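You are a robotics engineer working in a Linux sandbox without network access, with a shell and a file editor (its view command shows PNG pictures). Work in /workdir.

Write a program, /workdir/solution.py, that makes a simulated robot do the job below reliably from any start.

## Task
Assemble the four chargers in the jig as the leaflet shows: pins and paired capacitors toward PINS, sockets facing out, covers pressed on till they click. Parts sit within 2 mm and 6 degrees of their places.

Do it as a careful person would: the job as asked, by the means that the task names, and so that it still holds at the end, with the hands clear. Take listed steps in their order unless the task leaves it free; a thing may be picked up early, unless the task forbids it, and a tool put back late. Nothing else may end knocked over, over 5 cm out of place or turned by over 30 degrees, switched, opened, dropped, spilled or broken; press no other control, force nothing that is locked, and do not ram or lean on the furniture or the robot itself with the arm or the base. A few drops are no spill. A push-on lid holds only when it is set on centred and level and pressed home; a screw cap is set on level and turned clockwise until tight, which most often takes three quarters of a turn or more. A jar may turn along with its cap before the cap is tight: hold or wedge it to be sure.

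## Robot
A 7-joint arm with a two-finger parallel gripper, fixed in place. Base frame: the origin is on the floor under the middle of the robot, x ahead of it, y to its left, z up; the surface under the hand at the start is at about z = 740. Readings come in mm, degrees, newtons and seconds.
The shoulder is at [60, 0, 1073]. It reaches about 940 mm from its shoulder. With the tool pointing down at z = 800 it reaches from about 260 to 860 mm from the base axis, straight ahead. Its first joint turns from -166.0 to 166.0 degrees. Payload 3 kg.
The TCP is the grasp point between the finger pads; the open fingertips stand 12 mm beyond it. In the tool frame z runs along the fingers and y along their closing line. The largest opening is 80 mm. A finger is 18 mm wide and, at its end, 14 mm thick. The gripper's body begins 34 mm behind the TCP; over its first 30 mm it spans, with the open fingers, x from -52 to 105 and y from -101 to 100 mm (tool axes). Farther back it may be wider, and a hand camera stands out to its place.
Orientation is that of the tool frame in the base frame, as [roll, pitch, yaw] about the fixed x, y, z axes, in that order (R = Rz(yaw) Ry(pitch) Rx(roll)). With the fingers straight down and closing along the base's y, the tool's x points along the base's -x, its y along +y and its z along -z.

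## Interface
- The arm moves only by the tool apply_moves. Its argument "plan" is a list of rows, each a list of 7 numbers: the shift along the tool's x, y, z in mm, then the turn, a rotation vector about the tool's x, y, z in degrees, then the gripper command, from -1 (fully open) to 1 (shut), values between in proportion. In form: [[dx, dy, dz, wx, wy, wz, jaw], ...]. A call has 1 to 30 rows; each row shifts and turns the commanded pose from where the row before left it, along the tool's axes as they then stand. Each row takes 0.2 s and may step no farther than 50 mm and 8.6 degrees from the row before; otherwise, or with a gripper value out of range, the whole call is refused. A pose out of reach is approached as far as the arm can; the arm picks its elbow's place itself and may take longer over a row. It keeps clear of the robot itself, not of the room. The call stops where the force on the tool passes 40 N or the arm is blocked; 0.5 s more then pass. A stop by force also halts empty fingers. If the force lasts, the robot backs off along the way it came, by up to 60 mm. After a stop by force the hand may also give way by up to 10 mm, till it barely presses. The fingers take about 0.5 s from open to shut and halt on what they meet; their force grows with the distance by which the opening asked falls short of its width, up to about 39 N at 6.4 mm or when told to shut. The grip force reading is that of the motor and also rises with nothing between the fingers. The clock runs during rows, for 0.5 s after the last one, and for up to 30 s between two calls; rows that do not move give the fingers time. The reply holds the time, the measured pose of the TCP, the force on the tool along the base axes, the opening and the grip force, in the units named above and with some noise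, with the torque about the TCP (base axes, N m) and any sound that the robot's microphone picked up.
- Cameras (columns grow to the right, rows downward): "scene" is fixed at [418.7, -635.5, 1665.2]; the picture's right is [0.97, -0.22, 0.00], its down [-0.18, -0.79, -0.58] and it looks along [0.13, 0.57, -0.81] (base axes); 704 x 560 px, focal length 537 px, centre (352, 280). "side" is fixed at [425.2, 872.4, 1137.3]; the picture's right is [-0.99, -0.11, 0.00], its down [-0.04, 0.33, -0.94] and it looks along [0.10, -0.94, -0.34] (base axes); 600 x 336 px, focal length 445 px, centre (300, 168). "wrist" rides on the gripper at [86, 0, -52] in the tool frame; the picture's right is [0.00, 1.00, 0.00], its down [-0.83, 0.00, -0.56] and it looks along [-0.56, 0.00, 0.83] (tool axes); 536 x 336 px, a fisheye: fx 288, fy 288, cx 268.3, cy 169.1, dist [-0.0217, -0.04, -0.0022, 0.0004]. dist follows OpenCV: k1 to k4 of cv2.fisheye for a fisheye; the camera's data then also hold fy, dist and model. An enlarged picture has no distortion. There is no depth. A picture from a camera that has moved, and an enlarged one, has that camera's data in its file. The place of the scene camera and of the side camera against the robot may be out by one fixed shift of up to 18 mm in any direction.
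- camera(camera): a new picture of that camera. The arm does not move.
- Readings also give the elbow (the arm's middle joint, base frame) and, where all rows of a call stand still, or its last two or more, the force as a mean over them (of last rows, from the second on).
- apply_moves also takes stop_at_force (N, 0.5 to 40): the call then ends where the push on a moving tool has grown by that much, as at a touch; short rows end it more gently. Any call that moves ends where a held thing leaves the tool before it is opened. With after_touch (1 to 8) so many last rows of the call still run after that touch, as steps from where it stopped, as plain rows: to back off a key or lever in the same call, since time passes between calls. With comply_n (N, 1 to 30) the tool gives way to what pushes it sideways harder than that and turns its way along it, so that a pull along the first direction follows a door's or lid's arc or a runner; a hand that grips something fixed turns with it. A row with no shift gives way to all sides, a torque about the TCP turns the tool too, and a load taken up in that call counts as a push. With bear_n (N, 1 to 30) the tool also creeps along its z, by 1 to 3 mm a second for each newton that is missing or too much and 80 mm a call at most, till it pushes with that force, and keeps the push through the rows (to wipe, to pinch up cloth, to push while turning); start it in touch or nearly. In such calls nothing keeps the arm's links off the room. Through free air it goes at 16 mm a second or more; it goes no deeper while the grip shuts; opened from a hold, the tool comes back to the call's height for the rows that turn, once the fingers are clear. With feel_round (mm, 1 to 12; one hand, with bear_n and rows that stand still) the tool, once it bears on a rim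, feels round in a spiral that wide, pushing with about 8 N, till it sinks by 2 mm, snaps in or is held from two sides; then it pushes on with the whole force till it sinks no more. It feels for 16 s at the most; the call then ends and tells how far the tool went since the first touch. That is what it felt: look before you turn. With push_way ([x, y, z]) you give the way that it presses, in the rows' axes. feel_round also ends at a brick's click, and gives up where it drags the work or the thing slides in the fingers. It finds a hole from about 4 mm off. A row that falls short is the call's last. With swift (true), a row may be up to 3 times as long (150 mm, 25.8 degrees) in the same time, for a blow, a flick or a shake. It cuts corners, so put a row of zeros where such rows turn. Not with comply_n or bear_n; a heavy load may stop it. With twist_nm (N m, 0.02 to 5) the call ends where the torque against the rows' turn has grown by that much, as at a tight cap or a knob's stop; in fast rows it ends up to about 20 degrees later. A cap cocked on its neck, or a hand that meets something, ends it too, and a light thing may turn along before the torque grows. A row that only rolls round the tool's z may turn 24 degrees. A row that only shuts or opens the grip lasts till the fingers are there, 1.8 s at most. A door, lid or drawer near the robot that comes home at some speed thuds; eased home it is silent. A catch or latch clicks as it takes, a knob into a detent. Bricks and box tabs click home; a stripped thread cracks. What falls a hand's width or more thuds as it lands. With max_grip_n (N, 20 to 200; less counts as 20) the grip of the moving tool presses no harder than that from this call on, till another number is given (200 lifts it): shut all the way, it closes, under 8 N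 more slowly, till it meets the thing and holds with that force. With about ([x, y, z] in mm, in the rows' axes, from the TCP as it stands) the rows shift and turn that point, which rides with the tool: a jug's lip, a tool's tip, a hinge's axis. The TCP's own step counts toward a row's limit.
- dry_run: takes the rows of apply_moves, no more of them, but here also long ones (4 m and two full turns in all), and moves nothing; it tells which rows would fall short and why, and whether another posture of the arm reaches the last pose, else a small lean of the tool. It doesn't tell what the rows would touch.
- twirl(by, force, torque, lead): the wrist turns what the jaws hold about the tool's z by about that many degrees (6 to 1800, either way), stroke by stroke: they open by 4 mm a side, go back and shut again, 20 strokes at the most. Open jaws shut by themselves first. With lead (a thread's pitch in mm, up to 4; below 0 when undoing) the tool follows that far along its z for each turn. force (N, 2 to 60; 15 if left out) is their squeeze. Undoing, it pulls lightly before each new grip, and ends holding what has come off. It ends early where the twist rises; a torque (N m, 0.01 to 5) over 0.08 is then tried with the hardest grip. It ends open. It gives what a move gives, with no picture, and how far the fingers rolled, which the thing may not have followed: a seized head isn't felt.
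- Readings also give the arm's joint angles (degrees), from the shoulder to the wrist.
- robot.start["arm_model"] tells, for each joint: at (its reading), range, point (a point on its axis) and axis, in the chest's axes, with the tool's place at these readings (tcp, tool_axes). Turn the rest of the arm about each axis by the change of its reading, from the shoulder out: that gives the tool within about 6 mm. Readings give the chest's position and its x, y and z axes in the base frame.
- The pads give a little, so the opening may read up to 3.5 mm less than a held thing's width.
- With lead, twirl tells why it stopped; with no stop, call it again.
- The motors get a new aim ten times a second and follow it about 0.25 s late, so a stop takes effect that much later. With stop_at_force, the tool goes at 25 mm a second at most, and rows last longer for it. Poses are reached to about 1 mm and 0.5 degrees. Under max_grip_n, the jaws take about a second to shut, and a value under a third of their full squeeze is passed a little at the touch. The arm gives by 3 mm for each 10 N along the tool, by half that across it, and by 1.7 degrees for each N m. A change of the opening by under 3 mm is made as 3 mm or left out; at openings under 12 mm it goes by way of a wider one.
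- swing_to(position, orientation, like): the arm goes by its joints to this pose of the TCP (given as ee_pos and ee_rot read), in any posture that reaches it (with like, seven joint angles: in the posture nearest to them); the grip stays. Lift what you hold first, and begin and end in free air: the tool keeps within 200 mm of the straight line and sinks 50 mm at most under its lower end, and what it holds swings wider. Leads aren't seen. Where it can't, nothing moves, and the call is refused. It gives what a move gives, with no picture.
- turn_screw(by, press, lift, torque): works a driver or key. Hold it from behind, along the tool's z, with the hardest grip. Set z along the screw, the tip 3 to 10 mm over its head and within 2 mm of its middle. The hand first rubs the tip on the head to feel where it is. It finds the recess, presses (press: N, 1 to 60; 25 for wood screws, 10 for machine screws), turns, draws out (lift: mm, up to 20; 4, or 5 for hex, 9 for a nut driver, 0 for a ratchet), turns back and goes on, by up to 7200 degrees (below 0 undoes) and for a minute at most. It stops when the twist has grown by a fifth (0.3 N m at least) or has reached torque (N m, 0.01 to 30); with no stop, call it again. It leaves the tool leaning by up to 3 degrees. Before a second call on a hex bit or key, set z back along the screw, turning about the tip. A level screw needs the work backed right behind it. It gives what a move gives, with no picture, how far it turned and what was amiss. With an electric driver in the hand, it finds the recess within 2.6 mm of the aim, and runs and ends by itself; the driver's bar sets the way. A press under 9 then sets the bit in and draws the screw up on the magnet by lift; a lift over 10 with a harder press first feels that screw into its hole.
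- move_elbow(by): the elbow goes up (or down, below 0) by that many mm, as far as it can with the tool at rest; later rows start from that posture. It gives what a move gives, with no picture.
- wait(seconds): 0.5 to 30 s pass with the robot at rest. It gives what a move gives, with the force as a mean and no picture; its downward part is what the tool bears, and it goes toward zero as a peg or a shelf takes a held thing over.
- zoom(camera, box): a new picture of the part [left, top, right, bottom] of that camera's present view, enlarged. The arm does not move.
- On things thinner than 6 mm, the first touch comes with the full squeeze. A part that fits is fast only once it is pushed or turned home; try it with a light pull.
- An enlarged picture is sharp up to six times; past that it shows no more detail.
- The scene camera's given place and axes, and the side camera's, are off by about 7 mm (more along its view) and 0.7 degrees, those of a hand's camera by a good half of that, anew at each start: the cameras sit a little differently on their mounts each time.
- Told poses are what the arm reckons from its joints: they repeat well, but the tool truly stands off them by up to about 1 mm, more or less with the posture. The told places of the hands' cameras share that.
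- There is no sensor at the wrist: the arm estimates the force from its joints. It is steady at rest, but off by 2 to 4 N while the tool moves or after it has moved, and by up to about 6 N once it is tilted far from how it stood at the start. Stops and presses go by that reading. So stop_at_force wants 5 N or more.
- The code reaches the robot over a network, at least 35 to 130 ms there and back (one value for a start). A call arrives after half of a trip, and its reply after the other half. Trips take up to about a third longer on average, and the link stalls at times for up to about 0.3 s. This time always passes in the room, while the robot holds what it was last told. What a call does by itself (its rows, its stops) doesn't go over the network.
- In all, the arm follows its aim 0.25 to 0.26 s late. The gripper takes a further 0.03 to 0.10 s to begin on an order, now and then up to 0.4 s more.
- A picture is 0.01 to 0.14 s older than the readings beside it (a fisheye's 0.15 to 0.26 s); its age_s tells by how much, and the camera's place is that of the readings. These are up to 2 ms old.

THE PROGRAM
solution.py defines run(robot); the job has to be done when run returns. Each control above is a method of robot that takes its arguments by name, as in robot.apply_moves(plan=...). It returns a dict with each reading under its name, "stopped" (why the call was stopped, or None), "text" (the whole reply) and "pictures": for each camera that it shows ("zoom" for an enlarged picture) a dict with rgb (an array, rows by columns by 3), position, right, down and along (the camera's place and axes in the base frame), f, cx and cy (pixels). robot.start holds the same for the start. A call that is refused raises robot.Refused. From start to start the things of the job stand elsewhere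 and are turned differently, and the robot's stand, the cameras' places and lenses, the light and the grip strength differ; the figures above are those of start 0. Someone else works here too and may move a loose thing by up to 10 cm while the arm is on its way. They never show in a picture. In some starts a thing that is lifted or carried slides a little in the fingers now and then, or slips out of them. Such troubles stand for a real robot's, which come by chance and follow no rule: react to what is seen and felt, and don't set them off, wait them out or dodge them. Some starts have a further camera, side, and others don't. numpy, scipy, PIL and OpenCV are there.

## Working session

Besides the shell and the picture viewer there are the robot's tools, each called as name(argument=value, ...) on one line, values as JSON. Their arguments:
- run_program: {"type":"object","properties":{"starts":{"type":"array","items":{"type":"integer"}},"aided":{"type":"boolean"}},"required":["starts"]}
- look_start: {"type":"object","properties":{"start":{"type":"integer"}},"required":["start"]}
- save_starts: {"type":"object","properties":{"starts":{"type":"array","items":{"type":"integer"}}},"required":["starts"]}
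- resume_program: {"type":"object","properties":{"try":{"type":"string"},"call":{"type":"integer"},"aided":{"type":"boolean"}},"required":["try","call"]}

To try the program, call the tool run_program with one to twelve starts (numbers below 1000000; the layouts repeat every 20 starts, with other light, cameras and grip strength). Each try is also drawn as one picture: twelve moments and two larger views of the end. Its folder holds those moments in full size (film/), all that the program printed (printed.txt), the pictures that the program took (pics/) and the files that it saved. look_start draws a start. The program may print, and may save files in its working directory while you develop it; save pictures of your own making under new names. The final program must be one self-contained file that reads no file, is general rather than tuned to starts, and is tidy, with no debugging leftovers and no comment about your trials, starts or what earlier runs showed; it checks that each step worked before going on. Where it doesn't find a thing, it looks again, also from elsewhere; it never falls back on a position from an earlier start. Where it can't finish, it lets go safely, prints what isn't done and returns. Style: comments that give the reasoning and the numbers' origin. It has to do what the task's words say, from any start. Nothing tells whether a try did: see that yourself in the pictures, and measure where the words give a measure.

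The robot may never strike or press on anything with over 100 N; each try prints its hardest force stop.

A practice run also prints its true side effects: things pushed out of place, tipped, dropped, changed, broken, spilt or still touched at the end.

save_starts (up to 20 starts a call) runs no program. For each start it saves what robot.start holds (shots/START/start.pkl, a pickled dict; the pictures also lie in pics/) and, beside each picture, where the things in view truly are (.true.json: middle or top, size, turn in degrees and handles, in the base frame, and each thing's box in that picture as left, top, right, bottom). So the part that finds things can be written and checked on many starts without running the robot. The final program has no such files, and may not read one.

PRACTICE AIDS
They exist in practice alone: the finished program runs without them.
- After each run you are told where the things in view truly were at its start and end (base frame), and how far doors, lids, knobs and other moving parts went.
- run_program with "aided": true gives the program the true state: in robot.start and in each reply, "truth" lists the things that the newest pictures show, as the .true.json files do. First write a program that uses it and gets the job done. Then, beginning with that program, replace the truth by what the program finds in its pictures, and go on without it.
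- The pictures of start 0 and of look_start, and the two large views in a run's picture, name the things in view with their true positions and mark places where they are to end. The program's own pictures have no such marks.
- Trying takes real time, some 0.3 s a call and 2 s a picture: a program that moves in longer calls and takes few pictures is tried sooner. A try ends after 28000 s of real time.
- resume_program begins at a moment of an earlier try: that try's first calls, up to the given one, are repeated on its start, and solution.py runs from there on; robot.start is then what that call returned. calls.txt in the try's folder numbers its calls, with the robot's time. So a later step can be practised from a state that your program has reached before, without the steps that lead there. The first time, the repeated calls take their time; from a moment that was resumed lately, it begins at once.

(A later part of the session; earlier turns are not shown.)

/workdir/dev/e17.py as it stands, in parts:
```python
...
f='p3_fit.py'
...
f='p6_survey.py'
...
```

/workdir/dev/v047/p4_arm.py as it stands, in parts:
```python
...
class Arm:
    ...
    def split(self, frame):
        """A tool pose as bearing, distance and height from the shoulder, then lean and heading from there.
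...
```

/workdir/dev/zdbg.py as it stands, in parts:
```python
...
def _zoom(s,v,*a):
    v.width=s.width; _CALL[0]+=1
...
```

View /workdir/pics/a.png

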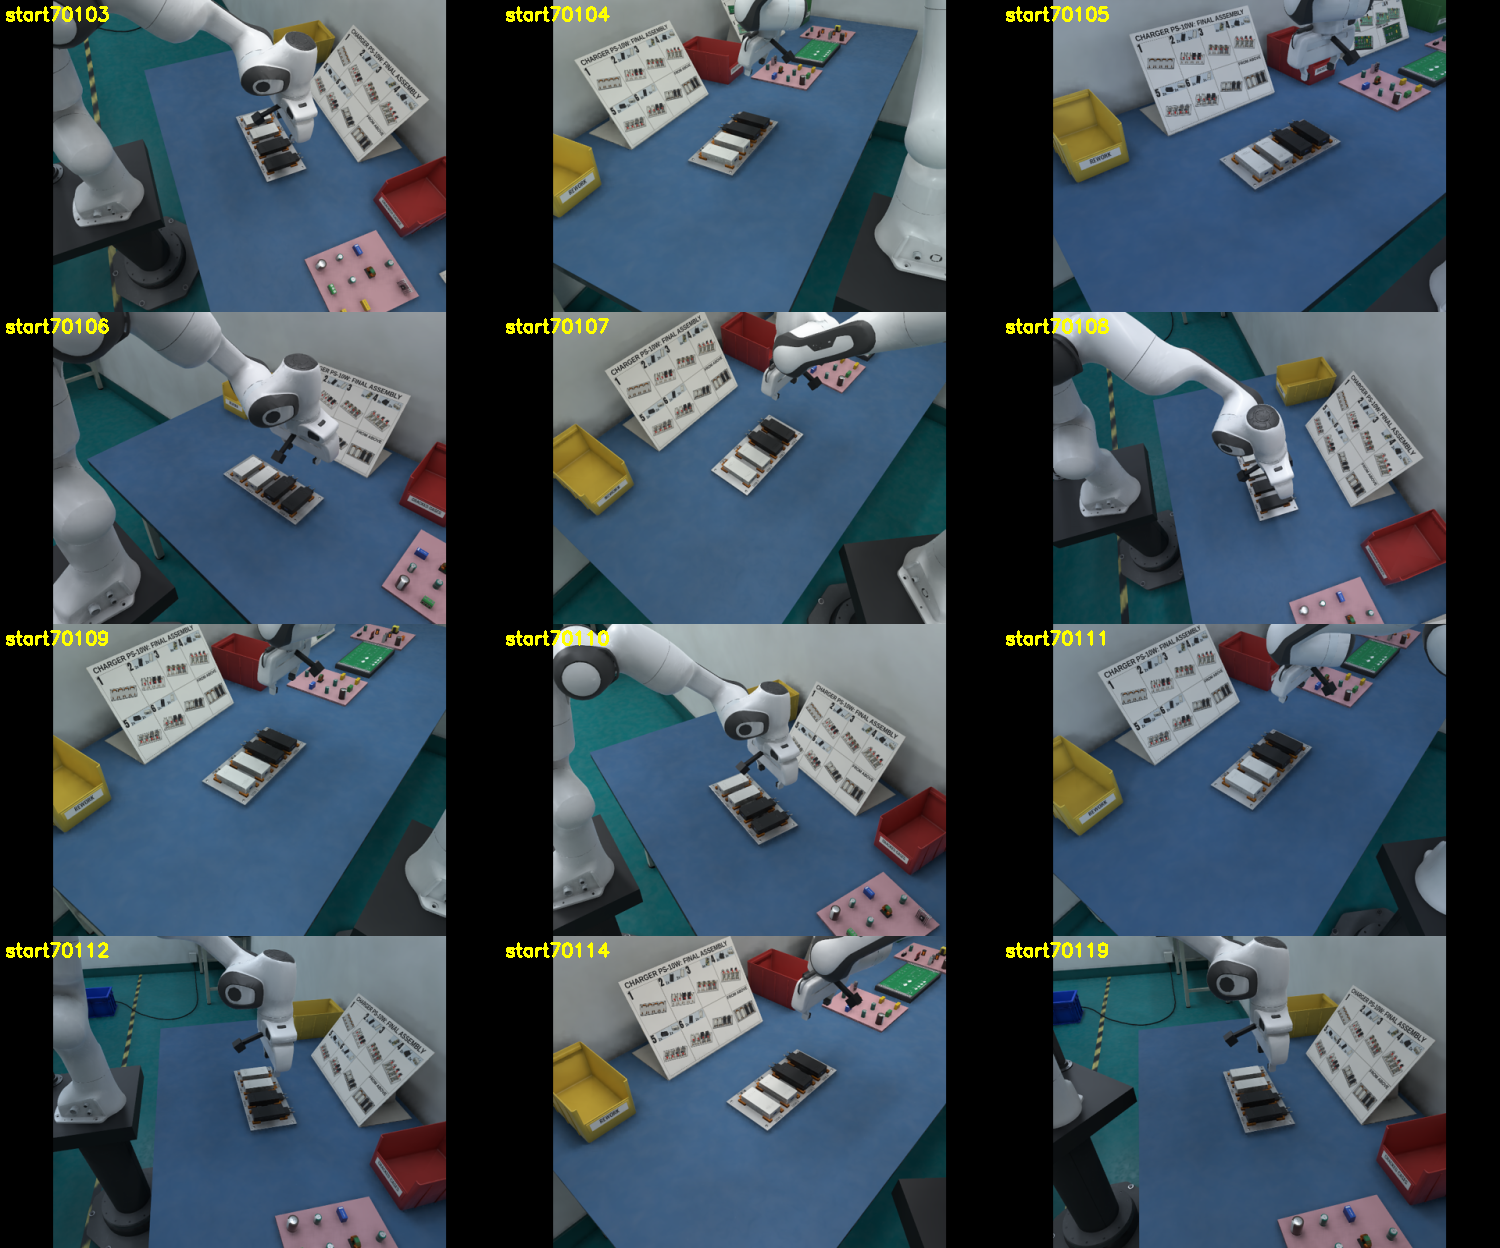

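View /workdir/runs/048_start70119/film.png

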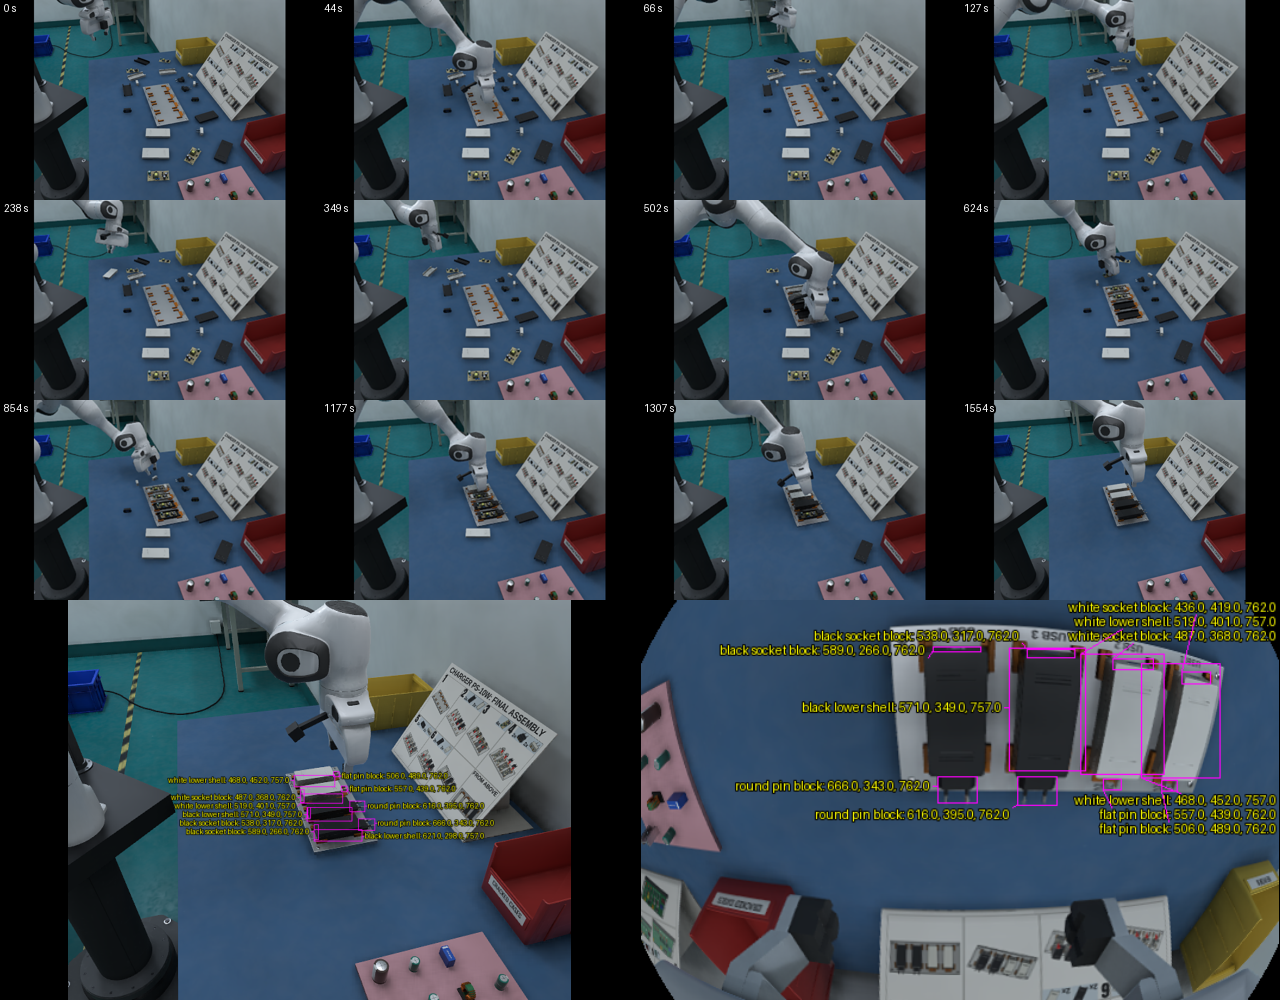

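View /workdir/runs/048_start70108/film.png

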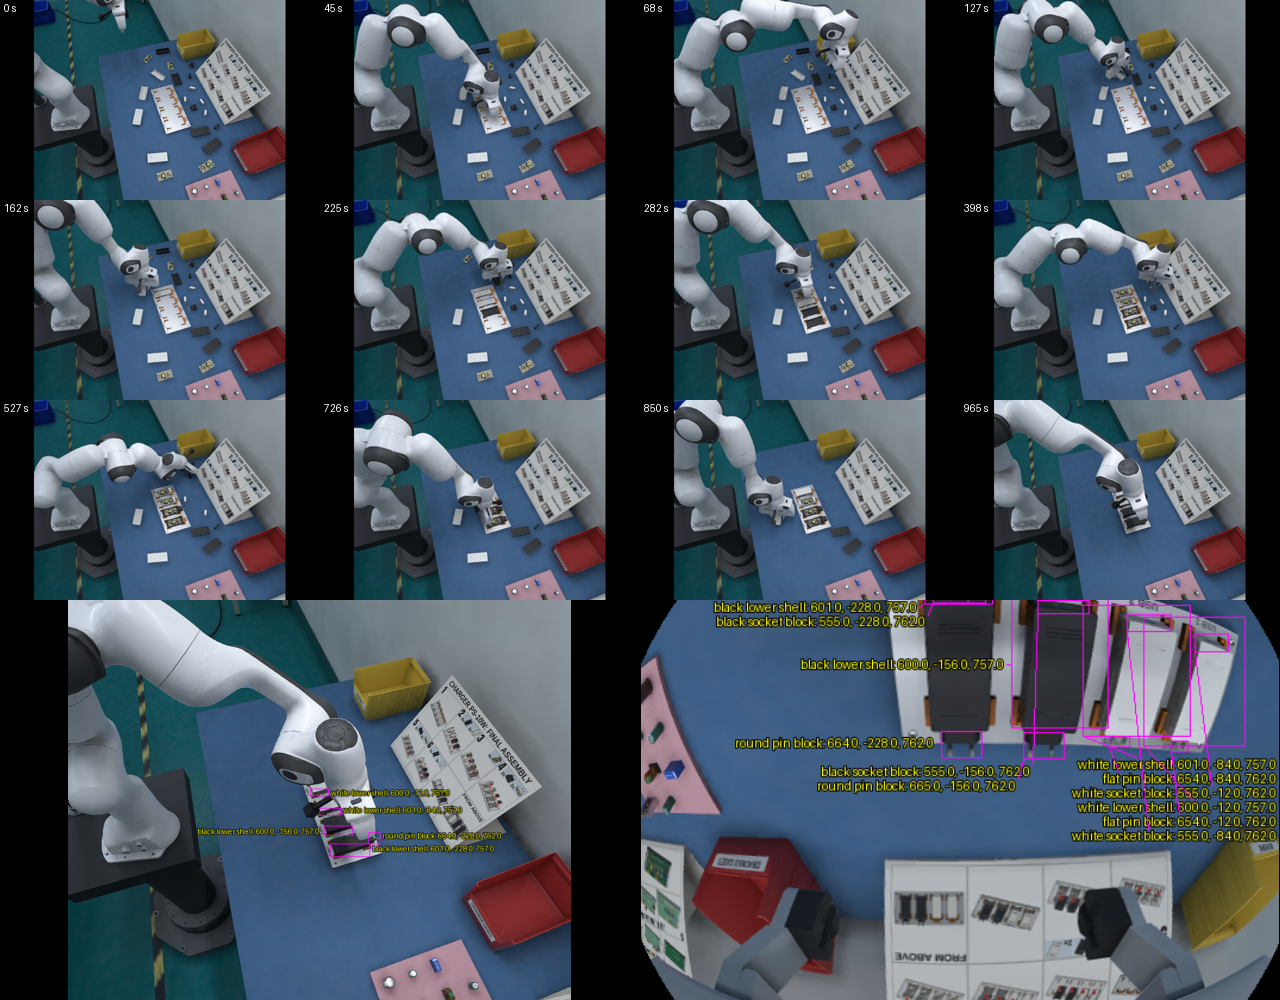

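```bash
cd /workdir/dev; python3 - <<'E'
import glob,cv2,numpy as np
ims=[]
for s in ('70119','70108','70105','70111'):
    fs=sorted(glob.glob('/workdir/runs/048_start%s/pics/*_zoom.png'%s),key=lambda f:int(f.split('/')[-1].split('_')[0]))
    im=cv2.imread(fs[-2]); im=cv2.resize(im,(600,600)); im=(255*(im/255.)**.6).astype('uint8'); ims.append(im)
cv2.imwrite('/workdir/pics/b.png',np.vstack([np.hstack(ims[:2]),np.hstack(ims[2:])]))
E
```

```text
(no output)
```

View /workdir/pics/b.png

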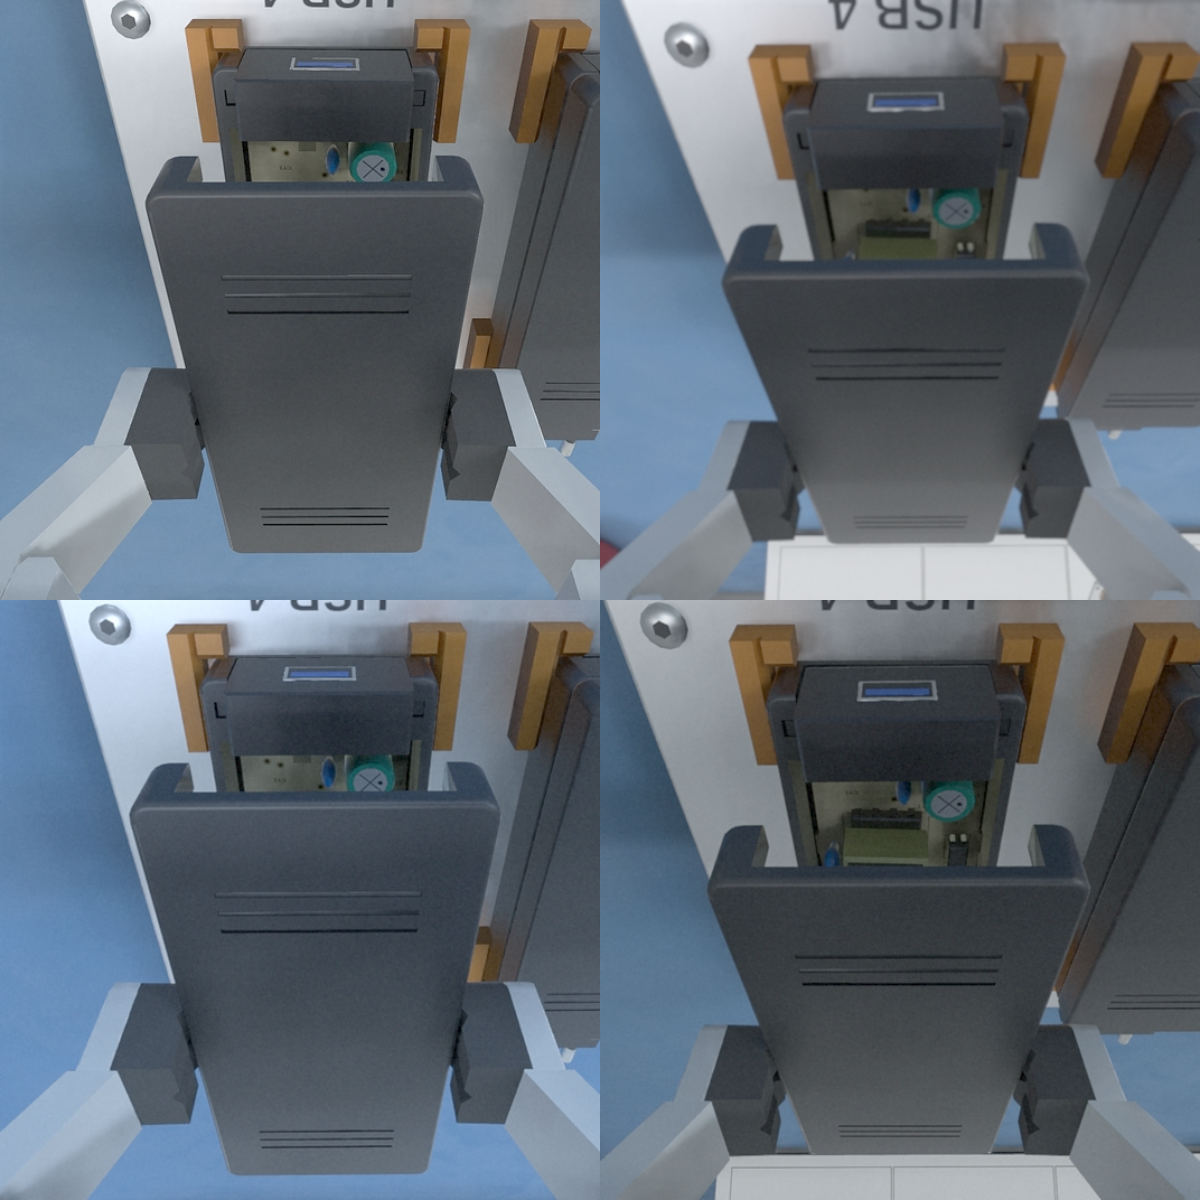

